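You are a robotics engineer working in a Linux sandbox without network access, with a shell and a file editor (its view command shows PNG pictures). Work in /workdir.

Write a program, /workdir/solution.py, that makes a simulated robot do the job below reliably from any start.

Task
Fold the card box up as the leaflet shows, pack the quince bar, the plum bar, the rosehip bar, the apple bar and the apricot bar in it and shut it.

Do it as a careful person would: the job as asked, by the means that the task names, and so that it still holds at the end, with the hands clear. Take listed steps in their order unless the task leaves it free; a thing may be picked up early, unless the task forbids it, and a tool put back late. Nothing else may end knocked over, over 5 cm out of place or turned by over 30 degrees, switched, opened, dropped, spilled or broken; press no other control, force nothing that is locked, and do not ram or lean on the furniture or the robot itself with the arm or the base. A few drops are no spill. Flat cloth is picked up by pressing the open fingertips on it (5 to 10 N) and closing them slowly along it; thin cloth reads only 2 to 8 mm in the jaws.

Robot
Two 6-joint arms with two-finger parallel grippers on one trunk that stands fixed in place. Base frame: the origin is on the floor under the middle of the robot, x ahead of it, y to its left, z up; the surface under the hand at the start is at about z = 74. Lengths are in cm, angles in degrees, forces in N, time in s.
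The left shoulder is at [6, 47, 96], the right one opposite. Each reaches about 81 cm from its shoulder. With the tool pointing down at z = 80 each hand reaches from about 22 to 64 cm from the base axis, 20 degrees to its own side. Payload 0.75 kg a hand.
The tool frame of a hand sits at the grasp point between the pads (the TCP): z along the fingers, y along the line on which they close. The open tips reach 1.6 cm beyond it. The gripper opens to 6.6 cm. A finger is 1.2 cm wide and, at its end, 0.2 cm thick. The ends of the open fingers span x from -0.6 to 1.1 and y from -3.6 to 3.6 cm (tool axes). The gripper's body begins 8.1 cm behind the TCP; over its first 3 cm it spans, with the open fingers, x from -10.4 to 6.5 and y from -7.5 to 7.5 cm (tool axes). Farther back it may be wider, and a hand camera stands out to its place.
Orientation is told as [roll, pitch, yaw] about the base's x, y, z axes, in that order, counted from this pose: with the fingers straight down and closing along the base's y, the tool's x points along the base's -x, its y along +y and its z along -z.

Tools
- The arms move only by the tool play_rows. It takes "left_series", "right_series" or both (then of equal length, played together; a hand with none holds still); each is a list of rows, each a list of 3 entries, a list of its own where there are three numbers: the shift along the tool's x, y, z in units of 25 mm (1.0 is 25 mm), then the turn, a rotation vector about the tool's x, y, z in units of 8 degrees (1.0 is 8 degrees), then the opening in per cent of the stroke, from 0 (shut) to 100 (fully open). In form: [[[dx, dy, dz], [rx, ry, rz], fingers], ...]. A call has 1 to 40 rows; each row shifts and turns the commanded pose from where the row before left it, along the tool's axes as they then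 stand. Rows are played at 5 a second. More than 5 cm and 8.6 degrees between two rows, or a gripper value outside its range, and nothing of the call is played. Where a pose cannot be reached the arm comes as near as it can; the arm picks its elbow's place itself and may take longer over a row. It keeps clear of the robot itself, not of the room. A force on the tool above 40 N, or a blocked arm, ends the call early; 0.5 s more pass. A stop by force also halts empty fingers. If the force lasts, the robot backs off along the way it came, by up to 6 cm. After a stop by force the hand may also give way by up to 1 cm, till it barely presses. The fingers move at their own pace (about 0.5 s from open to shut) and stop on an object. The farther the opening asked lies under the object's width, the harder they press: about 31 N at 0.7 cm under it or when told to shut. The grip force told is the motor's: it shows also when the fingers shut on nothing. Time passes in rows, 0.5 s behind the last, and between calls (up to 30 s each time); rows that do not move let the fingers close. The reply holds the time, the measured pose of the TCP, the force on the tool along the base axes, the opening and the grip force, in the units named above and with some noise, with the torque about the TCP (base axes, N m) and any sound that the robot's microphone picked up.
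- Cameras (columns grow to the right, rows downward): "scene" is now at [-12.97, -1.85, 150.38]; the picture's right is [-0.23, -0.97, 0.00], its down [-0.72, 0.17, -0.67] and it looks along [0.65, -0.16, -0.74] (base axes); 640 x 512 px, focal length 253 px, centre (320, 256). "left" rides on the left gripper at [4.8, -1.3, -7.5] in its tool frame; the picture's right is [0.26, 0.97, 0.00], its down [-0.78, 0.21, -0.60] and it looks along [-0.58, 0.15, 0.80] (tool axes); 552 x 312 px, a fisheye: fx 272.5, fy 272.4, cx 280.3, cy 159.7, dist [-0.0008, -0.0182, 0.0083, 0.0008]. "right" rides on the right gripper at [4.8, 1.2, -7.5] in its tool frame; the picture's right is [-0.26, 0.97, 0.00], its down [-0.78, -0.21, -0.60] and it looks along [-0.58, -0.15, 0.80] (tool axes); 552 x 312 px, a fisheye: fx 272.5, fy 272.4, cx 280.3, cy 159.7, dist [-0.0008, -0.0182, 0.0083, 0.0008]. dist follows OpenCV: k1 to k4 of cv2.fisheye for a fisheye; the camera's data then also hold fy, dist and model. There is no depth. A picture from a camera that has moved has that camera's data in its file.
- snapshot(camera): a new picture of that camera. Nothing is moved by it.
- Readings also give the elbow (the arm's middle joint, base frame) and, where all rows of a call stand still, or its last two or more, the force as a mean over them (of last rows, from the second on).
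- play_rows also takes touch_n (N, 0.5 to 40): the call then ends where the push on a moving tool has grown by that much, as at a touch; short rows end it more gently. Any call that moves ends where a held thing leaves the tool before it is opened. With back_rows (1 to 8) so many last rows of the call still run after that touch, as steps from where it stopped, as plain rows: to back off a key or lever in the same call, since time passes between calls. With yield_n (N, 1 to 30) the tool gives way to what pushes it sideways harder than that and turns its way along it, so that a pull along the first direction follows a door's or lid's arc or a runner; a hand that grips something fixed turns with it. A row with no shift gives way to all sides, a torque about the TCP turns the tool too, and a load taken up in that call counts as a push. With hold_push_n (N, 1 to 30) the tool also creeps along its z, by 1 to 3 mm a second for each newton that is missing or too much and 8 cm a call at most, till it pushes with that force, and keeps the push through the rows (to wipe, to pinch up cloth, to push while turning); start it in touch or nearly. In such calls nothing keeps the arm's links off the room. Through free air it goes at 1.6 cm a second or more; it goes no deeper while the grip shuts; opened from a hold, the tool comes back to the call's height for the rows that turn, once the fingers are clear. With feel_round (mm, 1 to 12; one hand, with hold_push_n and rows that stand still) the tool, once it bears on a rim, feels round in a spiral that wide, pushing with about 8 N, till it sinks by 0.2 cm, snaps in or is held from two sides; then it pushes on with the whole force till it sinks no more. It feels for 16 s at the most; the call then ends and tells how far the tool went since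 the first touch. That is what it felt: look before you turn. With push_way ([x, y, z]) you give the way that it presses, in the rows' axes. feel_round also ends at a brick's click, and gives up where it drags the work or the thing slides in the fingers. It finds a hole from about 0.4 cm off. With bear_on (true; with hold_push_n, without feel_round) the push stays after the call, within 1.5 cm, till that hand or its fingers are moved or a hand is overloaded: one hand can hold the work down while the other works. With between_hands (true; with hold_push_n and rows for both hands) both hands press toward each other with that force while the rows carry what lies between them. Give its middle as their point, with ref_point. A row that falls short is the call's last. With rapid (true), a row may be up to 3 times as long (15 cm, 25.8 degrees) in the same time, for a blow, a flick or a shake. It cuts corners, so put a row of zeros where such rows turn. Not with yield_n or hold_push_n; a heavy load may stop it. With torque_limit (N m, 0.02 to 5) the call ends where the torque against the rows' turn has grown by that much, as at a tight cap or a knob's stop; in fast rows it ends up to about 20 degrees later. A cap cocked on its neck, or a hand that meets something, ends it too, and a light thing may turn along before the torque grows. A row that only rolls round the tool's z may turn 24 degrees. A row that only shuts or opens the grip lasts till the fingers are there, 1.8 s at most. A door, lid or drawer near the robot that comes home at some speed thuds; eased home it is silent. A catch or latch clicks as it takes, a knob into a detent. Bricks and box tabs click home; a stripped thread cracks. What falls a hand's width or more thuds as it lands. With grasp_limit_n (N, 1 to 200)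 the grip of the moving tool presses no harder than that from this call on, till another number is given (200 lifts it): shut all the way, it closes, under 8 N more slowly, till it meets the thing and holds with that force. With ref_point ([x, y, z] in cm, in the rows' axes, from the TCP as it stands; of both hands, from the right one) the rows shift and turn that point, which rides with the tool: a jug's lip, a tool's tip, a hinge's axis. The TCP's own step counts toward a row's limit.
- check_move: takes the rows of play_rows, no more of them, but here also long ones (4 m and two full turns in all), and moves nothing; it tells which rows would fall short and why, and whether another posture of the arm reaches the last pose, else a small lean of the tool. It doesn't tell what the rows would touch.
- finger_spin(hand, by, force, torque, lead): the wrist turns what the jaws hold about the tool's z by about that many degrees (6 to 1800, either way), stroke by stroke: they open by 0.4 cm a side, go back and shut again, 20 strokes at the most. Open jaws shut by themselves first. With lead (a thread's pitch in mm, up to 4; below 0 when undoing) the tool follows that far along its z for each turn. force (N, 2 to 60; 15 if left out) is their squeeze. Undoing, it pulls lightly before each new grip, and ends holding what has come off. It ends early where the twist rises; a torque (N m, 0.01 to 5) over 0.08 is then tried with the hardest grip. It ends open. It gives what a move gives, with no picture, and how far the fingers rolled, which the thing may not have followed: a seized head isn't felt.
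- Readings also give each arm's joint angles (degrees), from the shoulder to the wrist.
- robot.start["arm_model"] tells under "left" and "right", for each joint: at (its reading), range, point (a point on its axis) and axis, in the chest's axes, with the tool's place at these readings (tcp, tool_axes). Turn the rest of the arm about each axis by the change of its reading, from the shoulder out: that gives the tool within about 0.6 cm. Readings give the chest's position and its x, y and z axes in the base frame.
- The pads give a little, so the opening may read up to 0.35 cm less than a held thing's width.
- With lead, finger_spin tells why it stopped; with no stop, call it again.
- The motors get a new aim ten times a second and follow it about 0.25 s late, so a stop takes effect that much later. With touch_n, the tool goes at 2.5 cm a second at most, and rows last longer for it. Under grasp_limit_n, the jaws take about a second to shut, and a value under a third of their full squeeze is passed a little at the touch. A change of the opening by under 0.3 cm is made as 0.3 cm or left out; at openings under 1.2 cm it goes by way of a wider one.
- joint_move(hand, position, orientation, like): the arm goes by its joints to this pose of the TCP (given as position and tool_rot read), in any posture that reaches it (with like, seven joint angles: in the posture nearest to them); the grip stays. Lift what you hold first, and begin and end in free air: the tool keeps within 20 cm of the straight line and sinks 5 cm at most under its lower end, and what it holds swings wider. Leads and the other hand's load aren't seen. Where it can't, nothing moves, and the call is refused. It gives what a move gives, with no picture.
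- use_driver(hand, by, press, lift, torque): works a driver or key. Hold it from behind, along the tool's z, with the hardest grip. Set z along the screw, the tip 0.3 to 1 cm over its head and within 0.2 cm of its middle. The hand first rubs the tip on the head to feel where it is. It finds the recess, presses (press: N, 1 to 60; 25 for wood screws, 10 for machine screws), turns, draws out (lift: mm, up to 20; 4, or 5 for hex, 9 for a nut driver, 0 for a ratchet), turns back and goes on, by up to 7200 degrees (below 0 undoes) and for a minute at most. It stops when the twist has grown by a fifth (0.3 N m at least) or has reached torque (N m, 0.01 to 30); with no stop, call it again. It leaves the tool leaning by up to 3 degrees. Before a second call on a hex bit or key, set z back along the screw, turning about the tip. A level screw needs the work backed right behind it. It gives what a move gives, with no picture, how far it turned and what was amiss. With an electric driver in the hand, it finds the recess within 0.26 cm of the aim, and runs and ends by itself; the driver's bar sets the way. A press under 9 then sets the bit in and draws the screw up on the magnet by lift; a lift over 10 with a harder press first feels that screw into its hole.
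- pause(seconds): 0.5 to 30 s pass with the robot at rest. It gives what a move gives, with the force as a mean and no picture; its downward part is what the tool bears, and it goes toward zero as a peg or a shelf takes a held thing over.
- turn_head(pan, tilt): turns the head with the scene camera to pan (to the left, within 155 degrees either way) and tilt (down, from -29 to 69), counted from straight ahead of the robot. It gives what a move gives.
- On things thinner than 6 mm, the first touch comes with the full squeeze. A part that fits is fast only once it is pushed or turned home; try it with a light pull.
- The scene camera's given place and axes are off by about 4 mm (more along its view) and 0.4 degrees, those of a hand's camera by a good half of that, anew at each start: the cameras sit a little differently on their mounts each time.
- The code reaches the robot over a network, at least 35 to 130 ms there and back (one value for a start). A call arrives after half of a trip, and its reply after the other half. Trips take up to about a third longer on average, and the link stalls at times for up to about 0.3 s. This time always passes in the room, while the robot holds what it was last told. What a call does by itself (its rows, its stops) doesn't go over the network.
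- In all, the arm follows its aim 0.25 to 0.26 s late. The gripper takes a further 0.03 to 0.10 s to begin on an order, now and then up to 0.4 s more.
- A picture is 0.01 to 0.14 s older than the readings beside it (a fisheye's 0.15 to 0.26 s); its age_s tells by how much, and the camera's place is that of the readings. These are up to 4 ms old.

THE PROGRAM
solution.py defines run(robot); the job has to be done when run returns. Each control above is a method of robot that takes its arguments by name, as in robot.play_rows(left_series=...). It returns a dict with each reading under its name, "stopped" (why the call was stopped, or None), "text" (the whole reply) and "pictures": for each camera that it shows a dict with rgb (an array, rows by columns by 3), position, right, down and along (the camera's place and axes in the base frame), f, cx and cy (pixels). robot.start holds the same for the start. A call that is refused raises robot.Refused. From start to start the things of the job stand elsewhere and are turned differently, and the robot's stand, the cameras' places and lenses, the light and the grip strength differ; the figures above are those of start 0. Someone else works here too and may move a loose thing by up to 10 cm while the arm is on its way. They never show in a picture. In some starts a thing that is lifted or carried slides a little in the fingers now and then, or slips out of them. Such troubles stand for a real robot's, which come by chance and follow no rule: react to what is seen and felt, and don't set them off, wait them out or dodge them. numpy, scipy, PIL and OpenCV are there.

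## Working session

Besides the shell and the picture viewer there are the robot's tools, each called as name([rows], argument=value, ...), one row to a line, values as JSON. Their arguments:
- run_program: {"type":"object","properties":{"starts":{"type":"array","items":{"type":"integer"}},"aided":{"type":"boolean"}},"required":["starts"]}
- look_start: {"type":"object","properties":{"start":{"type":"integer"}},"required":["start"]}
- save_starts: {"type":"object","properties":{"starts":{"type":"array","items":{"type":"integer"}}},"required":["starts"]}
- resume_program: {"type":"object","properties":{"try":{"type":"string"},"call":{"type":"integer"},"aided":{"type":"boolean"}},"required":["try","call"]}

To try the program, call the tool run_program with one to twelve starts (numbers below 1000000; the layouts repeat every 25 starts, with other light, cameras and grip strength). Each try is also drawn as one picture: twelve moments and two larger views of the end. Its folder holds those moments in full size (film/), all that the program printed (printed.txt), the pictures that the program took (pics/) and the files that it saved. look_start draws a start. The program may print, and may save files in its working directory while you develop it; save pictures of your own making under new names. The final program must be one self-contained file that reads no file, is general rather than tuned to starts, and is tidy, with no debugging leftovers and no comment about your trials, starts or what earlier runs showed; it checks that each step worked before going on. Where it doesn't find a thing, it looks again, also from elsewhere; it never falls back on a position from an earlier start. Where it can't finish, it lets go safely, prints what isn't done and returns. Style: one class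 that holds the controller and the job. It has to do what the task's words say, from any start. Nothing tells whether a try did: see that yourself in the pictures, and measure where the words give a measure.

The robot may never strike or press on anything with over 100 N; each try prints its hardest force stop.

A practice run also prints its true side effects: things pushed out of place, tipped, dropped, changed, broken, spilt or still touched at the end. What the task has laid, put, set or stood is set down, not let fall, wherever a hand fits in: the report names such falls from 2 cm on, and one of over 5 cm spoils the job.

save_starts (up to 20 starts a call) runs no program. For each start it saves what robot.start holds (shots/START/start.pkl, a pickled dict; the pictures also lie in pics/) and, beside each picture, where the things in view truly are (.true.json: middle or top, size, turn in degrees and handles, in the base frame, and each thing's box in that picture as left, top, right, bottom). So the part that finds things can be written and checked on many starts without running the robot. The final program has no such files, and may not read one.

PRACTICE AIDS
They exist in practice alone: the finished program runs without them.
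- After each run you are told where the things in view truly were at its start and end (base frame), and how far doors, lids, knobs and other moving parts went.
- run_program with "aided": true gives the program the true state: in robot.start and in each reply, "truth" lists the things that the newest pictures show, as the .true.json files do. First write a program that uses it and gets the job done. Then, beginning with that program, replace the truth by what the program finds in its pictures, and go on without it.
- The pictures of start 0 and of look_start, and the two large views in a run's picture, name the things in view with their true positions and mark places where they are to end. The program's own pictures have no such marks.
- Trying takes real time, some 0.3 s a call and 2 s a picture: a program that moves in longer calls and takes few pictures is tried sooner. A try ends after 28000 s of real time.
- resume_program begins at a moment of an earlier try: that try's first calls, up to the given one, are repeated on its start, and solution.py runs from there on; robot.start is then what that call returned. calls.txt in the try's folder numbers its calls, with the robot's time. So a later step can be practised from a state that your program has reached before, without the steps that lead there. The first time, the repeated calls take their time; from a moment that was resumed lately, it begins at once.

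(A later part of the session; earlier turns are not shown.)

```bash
            self.move(0.8, right=[(*self.aim("right"), 0, push), (b - R @ fingertip(), R, 0, push)])
            self.shift("right", 8 * Z)
            self.rest("right")
            self.see_box()
        self.check(False, "the blank could not be drawn within reach")

    def take_inner_wall(self):
        """While the right hand holds the floor down, the left gets a finger under the front edge and pinches it."""
        self.see_box()
        self.draw_near()
        self.press("right", at(self.box, 1, 0, 0.3), self.outward("right", self.box.origin, 10), 0, 15)
        self.fly(left=(*self.wedge_pose(1.5, 6), 100))
        self.box = thing(BOX, *self.sighted("left"), self.box.angles)
        v = self.box.axes @ Y

        def stop(beyond, height, ahead=0, down=0):
            return (*self.wedge_pose(beyond, height), 100, -ahead * v - down * Z)

        self.move(left=[stop(1.2, 0.8)])
        self.move(0.25, left=[stop(1, 0.2, 0, 2), stop(0, 0.2, 2, 2), stop(0, 0.2, 7, 1)])
        self.move(0.25, left=[stop(0, 0.2, 7), stop(0, 1.2, 7, -1), stop(0.2, 1.2), stop(0.9, 1.2),
                              stop(0.7, 0.2, 0, 3), stop(0, 0.2, 3, 3), stop(-0.7, 0.2, 7, 3)])
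        self.move(0.3, left=[stop(-1, 0.3, 5), stop(-3.5, 1.8, 4, -2)])
        self.move(0.4, left=[(*self.wedge_pose(-3.5, 1.8, 0.3), 0)])
        self.grip("left", 0, grasp_limit_n=200)
        self.shift("right", 8 * Z)
        self.rest("right")
        self.check(self.width("left") > 0.1, "the left hand did not get hold of the blank")
        self.box.angles.update(HANDLE_BENDS)
        self.handle = self.aim("left")

    def sighted(self, hand):
        """The box's pose as a hand's own camera sees it."""
        self.wait(0.6)
        seen = fit([self.look(hand)], self.box, (0.3, 0.3, 0, 0, 0, 0.5), dict.fromkeys(CREASES, 3), (10, 6, 4, 3, 2))
        self.check(len(seen.matched) > 15, "the box is not where it was")
        return seen.origin, seen.axes

    def take_front_wall(self):
        """The left hand pinches the locked front wall from above."""
        self.see_box()
        R = tool_axes(self.box.axes @ (X * sin(15) - Z * cos(15)), self.box.axes @ Y)
        p = at(self.box, 0, 9.33, 1.5) - R @ fingertip()
        self.fly(left=(p + 6 * Z, R, 55))
        self.move(left=[(p, R)])
        self.grip("left", 0, grasp_limit_n=200)
        self.check(0.5 < self.width("left") < 1.3, "the left hand did not get hold of the front wall")
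        self.handle = p, R

    def place(self, x, y, yaw):
        """The left hand takes the box, unless it has it, and brings it to this place; gives the view of it."""
        for _ in range(4):
            if not self.handle:
                self.take_front_wall() if self.box.angles.get("inner wall", 0) > 80 else self.take_inner_wall()
            goal, (p, R) = np.array([x, y, TABLE]), self.handle
            p1, R1 = swung((p + goal - self.box.origin, R), goal, turn(Z * yaw) @ self.box.axes.T)
            self.move(1.5, 4, left=[(p + Z, R), (p1 + Z, R1), (p1, R1)])
            self.handle, self.box = (p1, R1), thing(BOX, goal, turn(Z * yaw), self.box.angles)
            view = self.see_box()
            if self.width("left") < 0.1:
                self.let_go()
            elif norm(self.box.origin - goal) < 1.3 and abs(heading(self.box.axes) - yaw) < 3.5:
                return view
        self.check(False, "the box could not be put in place")

    # ------------------------------------------------------------------ folding

    def pinch_upright(self, tipped, plate, crease, out, lean, flip):
        """The left hand tips the box, the right pinches a plate that then sticks out, and stands it up as the box comes down."""
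        self.move(left=[tipped(t)[0] for t in (0.2, 0.5, 1)])
        R, t = frames(self.see_tipped(tipped(1)[1]))[BOX[plate].parent]
        parent = thing(BOX, t, R)
        p, R = pinch_pose(parent, crease + 0.7 * Z, out, 38, 1.05, lean, flip, 5)
        ahead = p + parent.axes @ (4.5 * out + 1.5 * Z)
        self.fly(right=(ahead - 3 * R[:, 2] + 2 * Z, R, 75))
        self.move(1, right=[(ahead, R), (p, R)])
        self.move(0.5, right=[(*pinch_pose(parent, crease, out, 38, 1.05, lean, flip, 1.5), 23)])
        self.grip("right", 0, grasp_limit_n=200)
        self.check(self.width("right") > 0.1, f"the right hand did not get hold of the {plate}")
        parts = np.linspace(0, 1, 12)[1:]
        self.move(3, 8, left=[tipped(1 - t)[0] for t in parts],
                  right=[pinch_pose(tipped(1 - t)[1], crease + 0.2 * Z, out, 38 + 52 * t, 1.05, lean, flip) for t in parts])

    def tipping(self, pivot, axis, angle):
        """For a part of the way, the left hand's pose and the box, as they tip about a line on the table."""
        def tipped(part):
            swing = at(self.box, pivot, 0), turn(self.box.axes @ axis * angle * part)
            return swung(self.handle, *swing), thing(BOX, *swung((self.box.origin, self.box.axes), *swing), self.box.angles)
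        return tipped

    def fold_side(self, name, place, flip):
        """Card springs back to three fifths of its fold, so a side is taken far beyond upright and held there."""
        self.place(*place)
        box, (p, R), out = self.box, self.handle, np.cross(Z, BOX[name].axis)
        crease, straight = BOX[name].crease - 2 * Y, turn(box.axes @ X * -24) @ R
        tip = swung((p + R @ fingertip(), R), at(box, 0, 9.67, 0.15), turn(box.axes @ X * -16))[0]
        rolling = self.tipping(-out[:2] * (13.25 if out[0] < 0 else 11.5), BOX[name].axis, 26)

        def tipped(part):
            it, ease = rolling(part)[1], 1 - (1 - part) ** 2
            it.angles.update({crease: angle * (1 - ease) + 3 * ease for crease, angle in HANDLE_BENDS.items()})
            it.angles["front wall"] = 13
            axes = turn(turn_of(straight @ R.T) * ease) @ R
            held = (p + R @ fingertip()) * (1 - ease) + tip * ease - axes @ fingertip()
            return (it.origin + it.axes @ box.axes.T @ (held - box.origin) + 0.3 * ease * Z, it.axes @ box.axes.T @ axes), it

        def held(fold, width=0.3):
            return pinch_pose(box, crease, out, fold, 2.7, -8, flip, width)

        def fork(fold, force):
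            face, axes = box.axes @ (Z * cos(fold) - out * sin(fold)), held(136)[1]
            p, R = held(fold)
            return p + R @ fingertip(-flip, 0.3) - axes @ fingertip(-flip, 1.45), axes, 22, face * force

        self.pinch_upright(tipped, name, crease, out, -8, flip)
        self.grip("right", 25)
        self.move(right=[held(90)])
        self.grip("right", 0)
        self.check(self.width("right") > 0.1, f"the {name} slipped from the fingers")
        self.move(right=[held(fold) for fold in np.linspace(90, 136, 11)[1:]])
        self.grip("right", 22)
        self.move(0.3, right=[fork(139, 4), fork(154, 5)])
        self.grip("right", 22, fork(154, 5)[3] - 2 * Z)
        self.wait(8)
        self.move(3, 7, right=[fork(136, 2)] + [held(fold, 1.45) for fold in np.linspace(136, 84, 8)[1:]])
        self.grip("right", 40)
        self.shift("right", 6 * Z)
        end = name.split()[0]
        self.folded({name: 79, end + " front ear": -13, end + " back ear": -12}, name, 25)

    def folded(self, angles, name, unfolded):
        """Note new angles and see that the plate no longer stands out as it did."""
        self.rest("right")
        before, self.box.angles = self.box.angles, {**self.box.angles, **angles}
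        if self.shows_card(self.see_box(), **{name: unfolded}):
            self.box.angles = before
            self.check(False, f"the {name} is not folded")

    def fold_ear(self, name, place, flip):
        """The right hand pinches an ear from above and twists it in; a front ear is lifted over the wall top first."""
        self.place(*place)
        box, side, end = self.box, BOX[name].parent, np.sign(BOX[name].crease[1])
        out = np.cross(Z, BOX[side].axis)
        up, face = out * cos(87) + Z * sin(87), Z * cos(87) - out * sin(87)

        def held(it, fold, above=0):
            along = end * Y * cos(fold) + face * sin(fold)
            R = it.axes @ tool_axes(-up, np.cross(along, up) * flip)
            return at(it, BOX[side].crease + end * 9.33 * Y + 2.2 * up + 3.7 * along + above * Z) - R @ fingertip(), R

        def lifted(part, fold):
            it, (p, R) = self.tipping((0, -9.66), X, 15)(part)[1], self.handle
            start = np.array(list(HANDLE_BENDS.values()))
            bends = start * (1 - part) + np.array([-5, 3, 5]) * part
            axes = turn(box.axes @ X * (15 * part + sum(bends - start))) @ R
            tip = p + R @ fingertip() + at(it, 9.67 * Y + wall_chain(*bends[:2])) - at(box, 9.67 * Y + wall_chain(*start[:2]))
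            return (tip - axes @ fingertip(), axes, 0, -6 * part * Z), (*held(it, fold), 0, 6 * part * Z)

        first = -12 if end > 0 else 0
        self.fly(right=(*held(box, first, 6), 55))
        self.move(1.5, right=[held(box, first)])
        self.grip("right", 0)
        self.check(self.width("right") > 0.1, f"the right hand did not get hold of the {name}")
        if end > 0:
            for parts, folds in ((np.linspace(0, 1, 9)[1:], [first] * 8), ([1] * 7, np.linspace(first, 30, 8)[1:]),
                                 (np.interp(range(21), (4, 16), (1, 0)), np.linspace(30, 152, 22)[1:])):
                left, right = zip(*map(lifted, parts, folds))
                self.move(3, 8, left=left, right=right)
        else:
            self.move(right=[held(box, fold) for fold in np.linspace(0, 152, 26)[1:]])
        self.check(self.width("right") > 0.1, f"the {name} slipped from the fingers")
        self.wait(7)
        self.move(3, 8, right=[held(box, fold) for fold in np.linspace(152, 88, 9)[1:]])
        self.grip("right", 22)
        self.shift("right", 6 * Z)
        self.folded({name: 88, side: 86}, name, 0)

    def fold_front_wall(self):
        """With the floor held down, the left hand ploughs the inner wall over the ears and clicks its tabs home."""
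        self.place(37, -8, -5)
        box, v = self.box, self.box.axes @ Y
        self.press("right", at(box, 0, -2.5, 0.3), tool_axes(v * sin(30) - Z * cos(30), box.axes @ X), 100, 20)

        def finger(y, z, lean, width, side=-1):
            R = tool_axes(-v * sin(lean) - Z * cos(lean), v * cos(lean) - Z * sin(lean))
            return at(box, 0, y, z) - R @ fingertip(side, width), R, width / STROKE * 100

        def rising(radius, a, lean):
            return (*finger(9.67 + radius * cos(a), 0.15 + radius * sin(a), lean, 0), 1.3 * (Z * cos(a) - v * sin(a)))

        def ploughing(a):
            top, push = np.interp(a, (90, 120, 190, 230), (90, 105, 170, 180)), np.array([-sin(a), cos(a)])
            y, z = ((9.67, 4.25) + 0.68 * np.array([cos(top), sin(top)]) + 2.5 * np.array([cos(a), sin(a)])
                    - push * np.interp(a, (90, 180, 270), (0.35, 0.2, 0.15)))
            lean = np.interp(a, (90, 180, 225), (28, 10, 6))
            width = np.interp(a, (90, 140, 180, 205, 225, 250, 270), (0, 3, 5, 4.2, 3.3, 2.1, 1.1))
            return (*finger(y, z, lean, width), (v * push[0] * (a < 180) + Z * push[1]) * np.interp(a, (90, 115), (1.5, 4)))

        (p, R), start, raising = self.handle, np.array(list(HANDLE_BENDS.values())), []
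        for t in np.linspace(0, 1, 10)[1:]:
            bends = start * (1 - t) + np.array([70, 7, 7]) * t
            axes = turn(box.axes @ X * sum(bends - start)) @ R
            tip = p + R @ fingertip() + box.axes @ (wall_chain(*bends[:2]) - wall_chain(*start[:2]))
            raising.append((tip - axes @ fingertip(), axes))
        self.move(left=raising)
        self.wait(4)
        self.move(2, 8, left=raising[-2:3:-1])
        self.grip("left", 30)
        self.handle, (p, R) = None, self.aim("left")
        self.move(left=[(p - 5.5 * R[:, 2], R), finger(21, 6, 45, 0), finger(19.5, 2, 45, 0), rising(7.3, 15, 45)])
        self.move(left=[rising(np.interp(a, (50, 85), (7.2, 7)), a, np.interp(a, (50, 85), (45, 28)))
                        for a in np.linspace(20, 85, 10)])
        for a in range(90, 270, 30):
            self.move(left=[ploughing(b) for b in np.linspace(a, a + 30, 6)[1:]])
        self.clicks = 0
        self.grip("left", 40)
        self.move(0.5, left=[(*finger(9.85, 1.1, 0, 2.6, 1), -2 * Z)])
        self.grip("left", 0, -3 * v)
        for lean in (9, -3) * 6:
            self.move(1, 3, left=[(*finger(9.85, 1.1, lean, 1.3, 1)[:2], 0, -3 * v)])
            if self.clicks >= 2 and lean < 0:
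                break
        self.check(self.clicks >= 2, "the front wall's tabs did not click home")
        self.grip("left", 50)
        self.shift("left", 7 * Z)
        self.shift("right", 9 * Z)
        self.rest(*HANDS)
        self.box.angles.update({"front wall": 89, "wall top": 80, "inner wall": 99})

    def fold_lid_part(self, name, place, tipping, lean, flip, most):
        """Fold a wing or the flap over to the angle most while the lid still lies on the table."""
        self.place(*place)
        box, out = self.box, np.cross(Z, BOX[name].axis)
        crease = BOX[name].crease - 23 * Y * abs(out[0])
        reach = 2.0 if most > 125 else 1.05
        self.pinch_upright(self.tipping(tipping[0], BOX[name].axis, tipping[1]), name, crease, out, lean, flip)

        def held(fold):
            return pinch_pose(box, crease, out, fold, reach, lean, flip)

        if most > 125:
            self.grip("right", 25)
            self.move(right=[held(90)])
            self.grip("right", 0)
        self.move(right=[held(fold) for fold in np.arange(most, 90, -5)[::-1]])
        self.check(self.width("right") > 0.1, f"the {name} slipped from the fingers")
        self.wait(5)
        self.move(3, 7, right=[held(fold) for fold in np.linspace(most, 0.585 * most + 5, 9)[1:]])
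        self.grip("right", 30)
        self.shift("right", -4 * self.aim("right")[1][:, 2], 4 * Z)
        self.folded({name: 0.585 * most}, name, 10)

    def flatten_flap(self):
        """One fingertip stands on the lid while the other draws the flap nearly flat, so that it stays upright."""
        self.place(36, -4, 10)
        box, v = self.box, self.box.axes @ Y

        def clamp(lean, width, above=0, force=14):
            R = pinch_pose(box, BOX["flap"].crease, -Y, 90 + lean, 1, 0, 1)[1]
            load = -force * (Z - v * 0.15 * (width < 6))
            return at(box, 0, -28, 0.3 + above) - R @ fingertip(1, width), R, width / STROKE * 100, load

        self.fly(right=clamp(15, 6.4, 6)[:3])
        self.move(1, right=[clamp(15, 6.4, 1, 0), clamp(15, 6.4, 0, 0), clamp(15, 6.4)])
        for lean, width in ((22, 5), (25, 3.7), (20, 2.8), (10, 2.2)):
            self.move(0.3, 2, right=[clamp(lean, width)])
        self.wait(6)
        self.move(0.6, right=[clamp(22, 5), clamp(15, 6.4), clamp(15, 6.4, 6, 0)])
        self.folded({"flap": 102}, "flap", 30)

    def on_lid(self, back, lid, u, along, depth):
        """A point this far along the lid from its crease and this deep inside it, and the lid's inner normal."""
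        R, t = frames(thing(BOX, self.box.origin, self.box.axes, {"back wall": back, "lid": lid}))["lid"]
        return R @ (u, -13.74 - along, depth) + t, R @ Z

    def raise_lid(self):
        """The right hand's lower finger goes under the lid and swings it up about the back wall's crease."""
        self.place(34.5, -0.5, -5)
        v = self.box.axes @ Y

        def finger(point, elevation):
            R = tool_axes(v * cos(elevation) - Z * sin(elevation), Z)
            return point - R @ fingertip(-1, STROKE), R, 100

        def under(back, lid, along, elevation):
            return finger(self.on_lid(back, lid, 0, along, -0.3)[0], elevation)

        self.fly(right=finger(at(self.box, 0, -38, 12), 25))
        self.move(left=[self.tipping((0, 9.82), X, -10)(1)[0]], right=[finger(at(self.box, 0, -37, 3.5), 25)])
        self.move(right=[finger(at(self.box, 0, -28.5, 3.5), 25)])
        self.move(1, left=[self.handle], right=[under(18, 5, 14.8, 25)])
        self.move(right=[under(back, 10, np.interp(back, (18, 90), (14.8, 16)), np.interp(back, (30, 90), (25, 45)))
                         for back in np.linspace(18, 90, 17)[1:]] + [under(90, 25, 16, 45)])
        self.wait(6)
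        self.move(right=[under(80, 20, 16, 40), under(65, 15, 16, 33), under(48, 10, 16, 25)])
        away = -self.aim("right")[1][:, 2]
        self.shift("right", 7 * away - Z, 2 * away + 7 * Z)
        self.let_go()
        self.folded({"back wall": 41, "lid": 8}, "lid", -41)

    def shut_lid(self):
        """Push the lid over, squeeze its sprung wings in between both hands, and press it down."""
        self.place(35, -7, -10)

        def point(opened, u):
            back = min(opened - 10, 90)
            return self.on_lid(back, opened - back, u, 14, 2.35)

        def right(opened, u, force=0):
            (tip, face), (across, v, _) = point(opened, u), self.box.axes.T
            closing, elevation = across * cos(21) + face * sin(21), np.interp(opened, (70, 125, 180), (15, 42, 60))
            z = v * cos(elevation) - Z * sin(elevation)
            R = tool_axes(z - closing * (z @ closing), -closing)
            return tip - R @ fingertip(-1, STROKE), R, 100, -force * across

        def left(opened, u, force=0):
            across, v, _ = self.box.axes.T
            R = tool_axes(0.57 * across - 0.15 * v - 0.8 * Z, v)
            return point(opened, -u - 0.15)[0] - R @ fingertip(), R, 0, force * across

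        (p, R, *_), (across, v, _) = right(40, 11.5), self.box.axes.T
        self.fly(right=(p - 7 * R[:, 2] + 2 * across, R, 100))
        self.move(right=[right(opened, 11.5) for opened in np.linspace(40, 119, 15)])
        self.grip("left", 60)
        self.shift("left", 3.3 * Z + v, 0.7 * Z + 6 * v)
        self.handle = None
        p, R, *_ = left(119, 14)
        self.fly(left=(p + 9 * v, R, 0))
        self.move(left=[left(119, 14), left(119, 11.3)], right=[right(119, 11.3)])
        for u, force in ((9.9, 0), (9.7, 2), (9.4, 4), (9, 6), (8.5, 8)):
            self.move(0.25, left=[left(119, u, force)] * 2, right=[right(119, u, force)] * 2)
        way = np.linspace(119, 156, 13)[1:]
        self.move(left=[left(opened, 8.5, 8) for opened in way], right=[right(opened, 8.5, 8) for opened in way])
        self.move(0.4, left=[left(156, 9), left(156, 11.5)], right=[right(156, 9), right(156, 11.5)])
        self.shift("left", 8 * Z)
        self.rest("left")
        self.move(right=[right(opened, 11.5) for opened in np.linspace(156, 180, 9)[1:]])
        self.grip("right", 100, -5 * Z)
        self.wait(8)
        self.shift("right", 12 * Z)
        self.folded({"back wall": 90, "lid": 90, "far wing": 87, "near wing": 87}, "lid", 60)

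    # ------------------------------------------------------------------ the whole job

    def let_go(self):
        """The left hand opens, draws back from the box and rests."""
        self.grip("left", 45)
        self.shift("left", -5 * self.aim("left")[1][:, 2], 5 * Z)
        self.handle = None
        self.rest("left")

    def steps(self):
        return [
            ("look at the blank", self.calibrate),
            ("clear the work area", self.clear_work_area),
            ("fold the near side", lambda: self.fold_side("near side", (39.5, -17, -4), -1)),
            ("fold the far side", lambda: self.fold_side("far side", (36, -19, -15), 1)),
            ("fold the far front ear", lambda: self.fold_ear("far front ear", (35, -21.5, -10), 1)),
            ("fold the far back ear", lambda: self.fold_ear("far back ear", (35, -21.5, -10), 1)),
            ("fold the near front ear", lambda: self.fold_ear("near front ear", (41.5, -17, 0), -1)),
            ("fold the near back ear", lambda: self.fold_ear("near back ear", (41.5, -17, 0), -1)),
            ("lock the front wall", self.fold_front_wall),
            ("fold the near wing", lambda: self.fold_lid_part("near wing", (36, -4, 10), ((11.9, 0), 20), -10, -1, 120)),
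            ("fold the flap", lambda: self.fold_lid_part("flap", (36, -4, 10), ((0, 9.82), 10), 0, 1, 138)),
            ("crease the flap", self.flatten_flap),
            ("fold the far wing", lambda: self.fold_lid_part("far wing", (40, -4, -18), ((-10.3, 0), 20), -10, 1, 120)),
            ("raise the lid", self.raise_lid),
            ("pack the bars", self.pack),
            ("shut the box", self.shut_lid),
        ]

    def run(self):
        steps = self.steps()
        for done, (_, step) in enumerate(steps):
            try:
                step()
            except (RuntimeError, self.robot.Refused) as trouble:
                print(f"Stopped, as {trouble}. Not done: " + ", ".join(text for text, _ in steps[done:]))
                return
        print("The box is folded, packed and shut.")


def run(robot):
    BoxJob(robot).run()
E
cat > dev/harness.py <<'E'

# ---- dev harness
import os,sys,pickle,base64,time
np.set_printoptions(precision=2,suppress=True,linewidth=200)
NAME={'right side':'near side','left side':'far side','right front ear':'near front ear','left front ear':'far front ear','right back ear':'near back ear','left back ear':'far back ear','front wall':'front wall','wall top':'wall top','inner wall':'inner wall','back wall':'back wall','lid':'lid','right lid wing':'near wing','left lid wing':'far wing','lid flap':'flap'}
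SHORT=dict(zip(NAME.values(),'R L RF LF RB LB F T I B Lid RW LW Fl'.split()))
def true_box(t):
    K={'card box left side':((9.15,0,.15),-Y),'card box right side':((-9.15,0,.15),Y),'card box front wall':((0,9.67,.15),X),'card box back wall':((0,-9.66,.15),-X)}
    a=[];b=[];da=[];db=[]
    if 'card box' in t: a.append((0,0,.15)); b.append(t['card box']['centre'])
    for k,(p,ax) in K.items():
        if k in t: a.append(p); b.append(t[k]['pivot']); da.append(ax*10); db.append(np.array(t[k]['axis'])*10)
    if len(a)<3: return None
    a=np.array(a);b=np.array(b); B=Rotation.align_vectors(np.vstack([b-b.mean(0),db]),np.vstack([a-a.mean(0),da]))[0].as_matrix(); O=b.mean(0)-B@a.mean(0); O[2]=max(O[2]+.02,74)
    return thing(BOX,O,B)
class Log:
    def __init__(s,robot):
        s._r=robot; s.start=robot.start; s.Refused=robot.Refused; s.log=[('start',{}, {k:v for k,v in robot.start.items() if k!='pictures'})]; s.job=None
    def __getattr__(s,name):
        f=getattr(s._r,name)
        def g(**kw):
            r=f(**kw); s.log.append((name,kw,{k:v for k,v in r.items() if k!='pictures'})); s.job.after(name,kw,r); return r
        return g
KEEP=('arms','scene_errors','box','handle','bars','packed','clicks','gauge','A','TB')
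class Dev(BoxJob):
    def __init__(s,robot):
        super().__init__(robot); robot.job=s; s.A={}; s.TB=None; s.gauge=None; s.states={}; s.out=open('all.txt','w'); s.seen=[]; s.bars_true={}; s.worst=np.zeros(3)
    def n(s): return len(s.robot.log)-1+OFF
    def where(s):
        f=sys._getframe(1); o=[]
        while f:
            if f.f_code.co_name not in('run','g','after','play','move','fly','grip','shift','wait','look','look_round','<lambda>','wrapped','where','note') and f.f_code.co_filename==s.where.__code__.co_filename: o.append('%s:%d'%(f.f_code.co_name,f.f_lineno))
            f=f.f_back
        return '<'.join(o[:2])
    def angles(s): return ' '.join('%s=%.0f'%(SHORT[k],s.A[k]) for k in SHORT if abs(s.A.get(k,0))>2)
    def note(s,*a): print('   ',*a,file=s.out,flush=True)
    def after(s,name,kw,r):
        t={x['name']:x for x in r.get('truth') or []}
        for k,v in NAME.items():
            if 'card box '+k in t: s.A[v]=t['card box '+k]['now']
        s.TB=true_box(t) or s.TB; s.bars_true.update({k[:-4]:x for k,x in t.items() if k.endswith(' bar')}); o=''
        if name=='snapshot': print(s.n(),s.where(),'snap',kw['camera'],file=s.out); return
        old,s.reply=s.reply,r
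        for h in HANDS:
            if h+'_series' in kw:
                p,R=s.pose(h); pa,Ra=s.aim(h); o+=' %s e%s F%s w%.1f/%.0f'%(h[0],np.round(p-pa,1),np.round(r[h+'_ft_force']).astype(int),s.width(h),r[h+'_finger_force'])
        s.reply=old
        ex=[l for l in r['text'].split('\n') if l and not l.startswith(('left_','chest','head','right_','clock','stops so far')) and 'joints allow' not in l]
        print(s.n(),s.where(),o,*(('box',np.round(s.TB.origin-74*Z,1),np.round(turn_of(s.TB.axes)).astype(int)) if s.TB else ()),s.angles(),*ex,file=s.out,flush=True)
    def off(s,it):
        D,t=s.gauge; return np.r_[s.TB.axes.T@(D@it.origin+t-s.TB.origin),turn_of(s.TB.axes.T@D@it.axes)]
    def see_box(s):
        v=super().see_box(); s.seen.append((s.n(),'box',pickle.dumps((s.box.origin,s.box.axes,s.box.angles,s.scene_errors))))
        if s.TB:
            if s.gauge is None: D=turn(Z*heading(s.TB.axes@s.box.axes.T)); s.gauge=D,(s.TB.origin-D@s.box.origin)*(1,1,0)
            d=s.off(s.box)[[0,1,5]]; s.note('seen off',d); s.worst=np.maximum(s.worst,abs(d))
        return v
    def see_tipped(s,e):
        it=super().see_tipped(e)
        if s.TB: s.note('tipped: expected off',s.off(e),'seen off',s.off(it),len(it.matched))
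        return it
    def check(s,good,trouble):
        if not good: s.note('CHECK',trouble); print(s.n(),s.where(),'CHECK',trouble[:110])
        super().check(good,trouble)
    def steps(s):
        def wrap(k,text,f):
            def wrapped():
                s.states[k]=(s.n(),pickle.dumps({a:getattr(s,a) for a in KEEP if hasattr(s,a)}))
                print('==',k,text,file=s.out); f()
                if k==0: s.note({h:a.errors for h,a in s.arms.items()},s.scene_errors)
                if VERBOSE: print(k,text,s.n(),s.angles())
            return text,wrapped
        return [wrap(k,*x) for k,x in enumerate(super().steps())][FIRST:LAST]
def run(robot):
    robot=Log(robot); j=(DryJob if 'DryJob' in globals() else Dev)(robot); t0=time.time()
    if STATE:
        vars(j).update(pickle.loads(base64.b64decode(STATE))); j.box.shape=BOX
    try: j.run()
    finally:
        print('end',j.n(),j.angles(),'worst sight',j.worst,'%.0fs'%(time.time()-t0)); pickle.dump(dict(off=OFF,log=robot.log,states=j.states,seen=j.seen),open('log.pkl','wb'))
E
cat > dev/build.py <<'E'
"""build.py final | dev [last=N] [from=RUN:STEP] [v=1]"""
import sys,glob,pickle,base64
o=dict(a.split('=') for a in sys.argv[2:]); s=''.join(open(f).read() for f in sorted(glob.glob('/workdir/src/*.py')))
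if sys.argv[1]=='dev':
    off,state,first=0,None,0
    if 'from' in o:
        run,first=o['from'].split(':'); first=int(first); d=glob.glob(f'/workdir/runs/{run}*')[0]; off,state=pickle.load(open(d+'/log.pkl','rb'))['states'][first]; state=base64.b64encode(state).decode(); print('resume',d.split('/')[-1],off)
    s+=open('/workdir/dev/harness.py').read()+f"\nOFF={off}\nFIRST={first}\nLAST={o.get('last',99)}\nVERBOSE={o.get('v',0)}\nSTATE={state!r}\n"
open('/workdir/solution.py','w').write(s)
E
cat > dev/dry2.py <<'E'
"""dry2.py START...: ideal robot, ideal sight; warns on reach and clearance"""
import sys,json,io,contextlib,traceback,glob,os
src=''.join(open(f).read() for f in sorted(glob.glob('/workdir/src/*.py'))); open('/tmp/drysol.py','w').write(src)
exec(open('/workdir/dev/v0.py').read()); exec(compile(src,'/tmp/drysol.py','exec'))
def spheres(p,R,w,a,q):
    S=np.array([(0,y*(w/2+o),z,r) for y in(-1,1) for o,z,r in((.3,.8,.7),(.7,-2,1.4),(1.2,-5,2.3))]+[(0,y,-8.7,2.3) for y in(-6,-3,0,3,6)]+[(-6,0,-11.8,3),(-9.3,0,-11.8,3),(4.5,0,-8.3,2.3),(0,0,-12,3.5),(0,0,-16,3.5),(0,0,-20,3.5)])
    P=p+S[:,:3]@R.T; rot,sh=np.eye(3),np.zeros(3)
    for i in range(2):
        pt=rot@a.points[i]+sh; rot=rot@turn(a.axes[i]*(q[i]-a.q0[i])); sh=pt-rot@a.points[i]
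    el=rot@a.points[2]+sh; wr=p-20*R[:,2]
    return np.vstack([P,[wr+(el-wr)*t for t in(.2,.4,.6,.8)]]),np.r_[S[:,3],3,3,3,3]
class Fake:
    class Refused(Exception): pass
    def __init__(s,n):
        s.start=pickle.load(open(f'/workdir/shots/{n}/start.pkl','rb')); s.t={}; s.n=n; s.rows=0; s.calls=0
        for c in ('scene','left','right'): s.t.update({x['name']:x for x in json.load(open(f'/workdir/shots/{n}/pics/000_{c}.true.json'))['things']})
        s.st={k:v for k,v in s.start.items() if k!='pictures'}; s.q={h:np.array(s.st[h+'_joint angles'])[JOINTS] for h in HANDS}
    def play_rows(s,**kw):
        T={}; s.calls+=1; s.rows+=max(len(v) for k,v in kw.items() if 'series' in k)
        for h in HANDS:
            p=np.array(s.st[h+'_position']);R=Rotation.from_euler('xyz',s.st[h+'_tool_rot'],degrees=True).as_matrix()@TOOL_DOWN; a=s.j.arms[h]
            T[h]=[spheres(p,R,s.st[h+'_gripper_width'],a,s.q[h])]
            for r in kw.get(h+'_series',[]):
                p=p+R@np.array(r[0])*2.5; R=R@turn(np.array(r[1])*8); q=inverse(a,p,R,s.q[h])
                if norm(r[0])>1.955 or norm(r[1])>1.06: s.warn('clipped '+h,0)
                if q is not None:
                    if abs(q-s.q[h]).max()>25: s.warn('jump '+h,-abs(q-s.q[h]).max())
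                    s.q[h]=q
                s.st[h+'_gripper_width']=max(s.j.held(h),r[2]*.066); T[h].append(spheres(p,R,r[2]*.066,a,s.q[h]))
                if stretch(a,p,R)>57.5: s.warn('far '+h,57.5-stretch(a,p,R))
                if s.q[h][4]<10: s.warn('q5 '+h,s.q[h][4])
            s.st[h+'_position']=list(p); s.st[h+'_tool_rot']=list(Rotation.from_matrix(R@TOOL_DOWN).as_euler('xyz',degrees=True)); s.st[h+'_joint angles']=list(np.insert(s.q[h],2,0))
        for i in range(max(map(len,T.values()))):
            (P,r),(Q,t)=[T[h][min(i,len(T[h])-1)] for h in T]; d=(np.linalg.norm(P[:,None]-Q,axis=2)-r[:,None]-t).min()
            if d<1: s.warn('hands',d)
            for h,(P,r) in (('left',(P,r)),('right',(Q,t))):
                d=(np.hypot(np.maximum(P[:,0]-18,0),np.maximum(P[:,2]-83,0))-r).min()
                if d<1.5: s.warn('deck '+h,d)
                d=(P[4:,2]-74-r[4:])[[1,*range(2,len(P)-4)]].min()
                if d<.5: s.warn('table '+h,d)
                d=(np.where(P[:,1]<12,(P[:,2]-74)*cos(42)-(P[:,0]-55)*sin(42),99)-r).min()
                if d<1 and not any(f.name in('pick','set_down','park','draw_near','take_inner_wall') for f in traceback.extract_stack()): s.warn('leaflet '+h,d)
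        s.st['text']='click'; return dict(s.st)
    def warn(s,k,d):
        fr=[f for f in traceback.extract_stack() if 'drysol' in f.filename and f.name not in('run','play','move','shift','grip','fly','<module>')]
        k=k+' @'+'/'.join('%s:%d'%(f.name,f.lineno) for f in fr[-2:]); W[k]=min(W.get(k,(99,0)),(round(float(d),1),s.n))
    def pause(s,**k): return dict(s.st)
    def turn_head(s,**k): return dict(s.st)
class Dry(BoxJob):
    def held(s,h): return s.hold if any(f.name in('pick','set_down') for f in traceback.extract_stack()) else .8 if h=='left' and s.box.angles.get('inner wall',0)>80 else .25
    def calibrate(s):
        s.box=true_box(s.robot.t); s.box.angles={}; s.rest(*HANDS); s.true={k:thing(BAR,(*s.robot.t[k+' bar']['centre'][:2],74),turn(Z*s.robot.t[k+' bar']['yaw'])) for k in WRAPPERS}; s.story=[]
        for h in HANDS if s.robot.n==STARTS[0] else ():
            for *p,a,b,c in VIEWPOINTS[h]: s.fly(**{h:(np.array(p,float),Rotation.from_euler('xyz',(a,b,c),degrees=True).as_matrix()@TOOL_DOWN)})
            s.rest(h)
    def see_box(s):
        l=sys._getframe(1).f_locals
        if sys._getframe(1).f_code.co_name=='draw_near': s.box=thing(BOX,l['goal'].origin,l['goal'].axes); s.story.append('drag%s->%.0f'%(l['spot'][:2],l['outcome'](l['spot'])))
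    def see_tipped(s,e): return e
    def sighted(s,h): return s.box.origin,s.box.axes
    def shows_card(s,*a,**k): return False
    def look(s,c='scene'): return None
    def see_bars(s): s.bars={k:b for k,b in s.true.items() if k not in s.packed}
    def pick(s,h,name,lead,tilt):
        s.name,s.way=name,(lead,tilt); s.hold=5.7 if abs(sin(lead))>.7 else 4.3; s.story.append('%s:%s%d/%d'%(name[:3],h[0],lead,tilt)); return super().pick(h,name,lead,tilt)
    def set_down(s,h,p,R,*a):
        super().set_down(h,p,R,*a); s.true[s.name]=thing(BAR,np.r_[(p+R@fingertip())[:2],74],turn(Z*(np.degrees(np.arctan2(R[1,1],R[0,1]))-180-90*round(s.way[0]/90)))); s.story[-1]+='>%d,%d'%tuple(s.true[s.name].origin[:2])
def find_bar(view,name,box): b=J.true[name]; return thing(BAR,b.origin,b.axes)
EDGE=dict(zip(range(25),[52,35,45,47,45,40,52,41,35,30,40,45,41,46,44,40,35,51,37,35,46,40,34,41,35]))
def bare_table(view,box):
    free=(PLAN[...,1]<EDGE[J.robot.n])&(PLAN[...,0]>(27 if J.robot.n==9 else 0)); e=np.array([-13,-2,150.])
    for it in [box,*J.bars.values()]: free[free]=~covers(it,e,PLAN[free])
    return cv2.distanceTransform(free.astype(np.uint8),cv2.DIST_L2,5)*CELL
W={}; LAST=int(os.environ.get('LAST',99)); STARTS=[int(a) for a in sys.argv[1:]]
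for n in STARTS:
    f=Fake(n); J=f.j=Dry(f)
    try:
        for text,step in J.steps()[:LAST]: step()
        print(n,'ok',f.calls,f.rows,*J.story)
    except Exception: print(n,*J.story,'\n'.join(l for l in traceback.format_exc().split('\n') if 'drysol' in l or 'Error' in l)[-700:])
for k,v in W.items(): print('  WARN',k,v)
E
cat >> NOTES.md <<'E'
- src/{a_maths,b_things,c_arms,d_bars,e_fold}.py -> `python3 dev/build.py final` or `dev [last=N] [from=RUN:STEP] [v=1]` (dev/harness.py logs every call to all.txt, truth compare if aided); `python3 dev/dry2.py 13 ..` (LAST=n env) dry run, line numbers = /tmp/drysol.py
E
time python3 dev/dry2.py 13
```

```text
13 ok 306 2305 ros:l0/25>40,18 qui:l180/25>48,17 apr:r90/45>38,11 apr:l0/25>27,17 apr:l-12/25>41,26 qui:l180/25>34,-1 ros:l0/25>29,-5 app:l0/25>39,-6 plu:l0/25>29,3 apr:l0/25>39,2
  WARN clipped left @ (0.0, 13)
  WARN deck left @park:788/set_down:762 (1.2, 13)
  WARN deck left @park:788/set_down:763 (1.3, 13)
  WARN deck left @park:788/set_down:764 (1.3, 13)
  WARN clipped left @park:787/pick:738 (0.0, 13)
  WARN clipped left @place:905/take_inner_wall:863 (0.0, 13)
  WARN table left @fold_side:966/pinch_upright:921 (-0.3, 13)
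  WARN table left @fold_side:966/pinch_upright:932 (0.2, 13)
  WARN table right @<lambda>:1208/fold_side:974 (0.5, 13)
  WARN table right @<lambda>:1208/fold_side:976 (0.5, 13)
  WARN hands @<lambda>:1209/fold_ear:1012 (0.5, 13)
  WARN hands @<lambda>:1209/fold_ear:1013 (0.6, 13)
  WARN hands @<lambda>:1209/fold_ear:1019 (0.6, 13)
  WARN table left @<lambda>:1209/fold_ear:1019 (-0.5, 13)
  WARN hands @<lambda>:1209/fold_ear:1024 (0.4, 13)
  WARN clipped right @<lambda>:1210/fold_ear:1024 (0.0, 13)
  WARN table left @<lambda>:1211/fold_ear:1019 (-0.3, 13)
  WARN clipped right @<lambda>:1212/fold_ear:1024 (0.0, 13)
  WARN jump right @<lambda>:1217/fold_lid_part:1096 (-32.3, 13)
  WARN jump right @<lambda>:1217/fold_lid_part:1099 (-36.8, 13)
  WARN clipped left @pack:814/pick:738 (0.0, 13)
real	0m5.668s
user	0m6.333s
sys	0m0.119s
```

```bash
cd /workdir; ls; wc -l src/*.py dev/harness.py dev/build.py dev/dry2.py; cat src/a_maths.py
```

```text
dev
pics
runs
shots
solution.py
src
start0
  144 src/a_maths.py
  308 src/b_things.py
  260 src/c_arms.py
  107 src/d_bars.py
  416 src/e_fold.py
   80 dev/harness.py
    9 dev/build.py
   81 dev/dry2.py
 1405 total
"""Fold a flat card box, pack five bars in it and shut it, with two arms.

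Lengths are in cm, angles in degrees, forces in N. The box's own axes are u (to its far side wall),
v (to its front wall, which lies to the robot's left) and up.
"""
from types import SimpleNamespace

import cv2
import numpy as np
from scipy.ndimage import map_coordinates
from scipy.optimize import least_squares
from scipy.spatial.transform import Rotation

X, Y, Z = np.eye(3)
TABLE = 74.0


# ---------------------------------------------------------------------- geometry

def sin(a):
    return np.sin(np.radians(a))


def cos(a):
    return np.cos(np.radians(a))


def norm(v):
    return float(np.linalg.norm(v))


def unit(v):
    return np.asarray(v, float) / np.linalg.norm(v, axis=-1, keepdims=True)


def turn(v):
    """Rotation matrix of a rotation vector."""
    a = np.sqrt(v[0] ** 2 + v[1] ** 2 + v[2] ** 2)
    if a < 1e-9:
        return np.eye(3)
    k = np.array([[0, -v[2], v[1]], [v[2], 0, -v[0]], [-v[1], v[0], 0]]) / a
    return np.eye(3) + sin(a) * k + (1 - cos(a)) * k @ k


def turn_of(m):
    return np.degrees(Rotation.from_matrix(m).as_rotvec())


def heading(axes):
    return np.degrees(np.arctan2(axes[1, 0] - axes[0, 1], axes[0, 0] + axes[1, 1]))


def tool_axes(z, y):
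    """Tool frame with the fingers along z, closing as nearly along y as they can."""
    z = unit(z)
    y = unit(np.asarray(y, float) - z * np.dot(y, z))
    return np.column_stack([np.cross(y, z), y, z])


# ---------------------------------------------------------------------- the arms

HANDS = ("left", "right")
JOINTS = [0, 1, 3, 4, 5, 6]
TOOL_DOWN = np.diag([-1.0, 1.0, -1.0])
JOINT_DRAG = np.array([0.28, 0.65, 0.65, 0.15, 0.2, 0.28])    # how far friction holds a joint back
JOINT_SAG = np.array([0, 0.2, 0.1, 0, 0, 0])
JOINT_STIFFNESS = np.array([0.9, 4.6, 4.0, 0.22, 0.65, 0.2])  # N m per degree
STROKE = 6.6
WRIST = 20.0
# usual size of an arm's errors: joint offsets, the camera's shift and turn, the shoulder's shift and turn
ARM_ERRORS = np.r_[1.5, 1.5, 1.5, 4, 3, 4, [0.2] * 3, [0.25] * 3, [0.8] * 3, [0.5] * 3]
SCENE_ERRORS = np.r_[[0.5] * 3, [0.4] * 3]


def forward(arm, q):
    """Tool position, axes and Jacobian (per degree) of an ideal arm."""
    rot, shift, points, axes = np.eye(3), np.zeros(3), [], []
    for point, axis, angle in zip(arm.points, arm.axes, q - arm.q0):
        points.append(rot @ point + shift)
        axes.append(rot @ axis)
        rot = rot @ turn(axis * angle)
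        shift = points[-1] - rot @ point
    p, axes = rot @ arm.p0 + shift, np.array(axes)
    return p, rot @ arm.R0, np.vstack([np.radians(np.cross(axes, p - np.array(points))).T, axes.T])


def inverse(arm, p, R, q):
    """Joint angles near q that give an ideal arm this pose, or None."""
    q = np.array(q, float)
    for _ in range(40):
        p1, R1, jac = forward(arm, q)
        err = np.r_[p - p1, turn_of(R @ R1.T)]
        if np.abs(err).max() < 2e-3:
            return q
        step = np.linalg.solve(jac.T @ jac + 1e-4 * np.eye(6), jac.T @ err)
        q += step * min(1, 25 / np.abs(step).max())
    return None


def true_pose(arm, q, errors=None):
    """Where the tool really is at these joint readings."""
    errors = arm.errors if errors is None else errors
    p, R, _ = forward(arm, q + errors[:6])
    lean = turn(errors[15:18])
    return arm.shoulder + lean @ (p - arm.shoulder) + errors[12:15], lean @ R


def joints_for(arm, p, R, q):
    """Joint readings near q at which the tool really has this pose, or None."""
    lean = turn(arm.errors[15:18])
    q = inverse(arm, arm.shoulder + lean.T @ (p - arm.errors[12:15] - arm.shoulder), lean.T @ R, q + arm.errors[:6])
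    if q is None:
        return None
    q = (q - arm.errors[:6] + 180) % 360 - 180
    return q if np.all(q > arm.limits[:, 0] + 1) and np.all(q < arm.limits[:, 1] - 1) else None


def posture(arm, p, R):
    """Joint readings for a pose, elbow up and wrist bent down, or None."""
    wrist, now = p - WRIST * R[:, 2] - arm.shoulder, arm.p0 - WRIST * arm.R0[:, 2] - arm.shoulder
    swing = np.degrees(np.arctan2(wrist[1], wrist[0]) - np.arctan2(now[1], now[0]))
    q = np.array([arm.q0[0] + swing * arm.axes[0][2], 10, 90, 0, 70, 0.0])
    R1 = forward(arm, q)[1]
    R1 = turn(turn_of(Rotation.align_vectors([R[:, 2]], [R1[:, 2]])[0].as_matrix())) @ R1
    q[5] = turn_of(R1.T @ R)[2] * np.sign(arm.axes[5] @ arm.R0[:, 2])
    return joints_for(arm, p, R, q)


def stretch(arm, p, R):
    """Distance from the shoulder to the wrist at a tool pose."""
    return norm(p - WRIST * R[:, 2] - arm.shoulder)


def camera_pose(arm, q, errors):
    """Where the hand's camera really is at these joint readings, and its axes."""
    p, R = true_pose(arm, q, errors)
    return p + R @ (arm.mount[0] + errors[6:9]), R @ turn(errors[9:12]) @ arm.mount[1]


def fingertip(side=0, width=0.0):
    """End of a finger's pad in the tool frame; side is +1 or -1 along the tool's y."""
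    return np.array([0.25, side * width / 2, 1.6])
```

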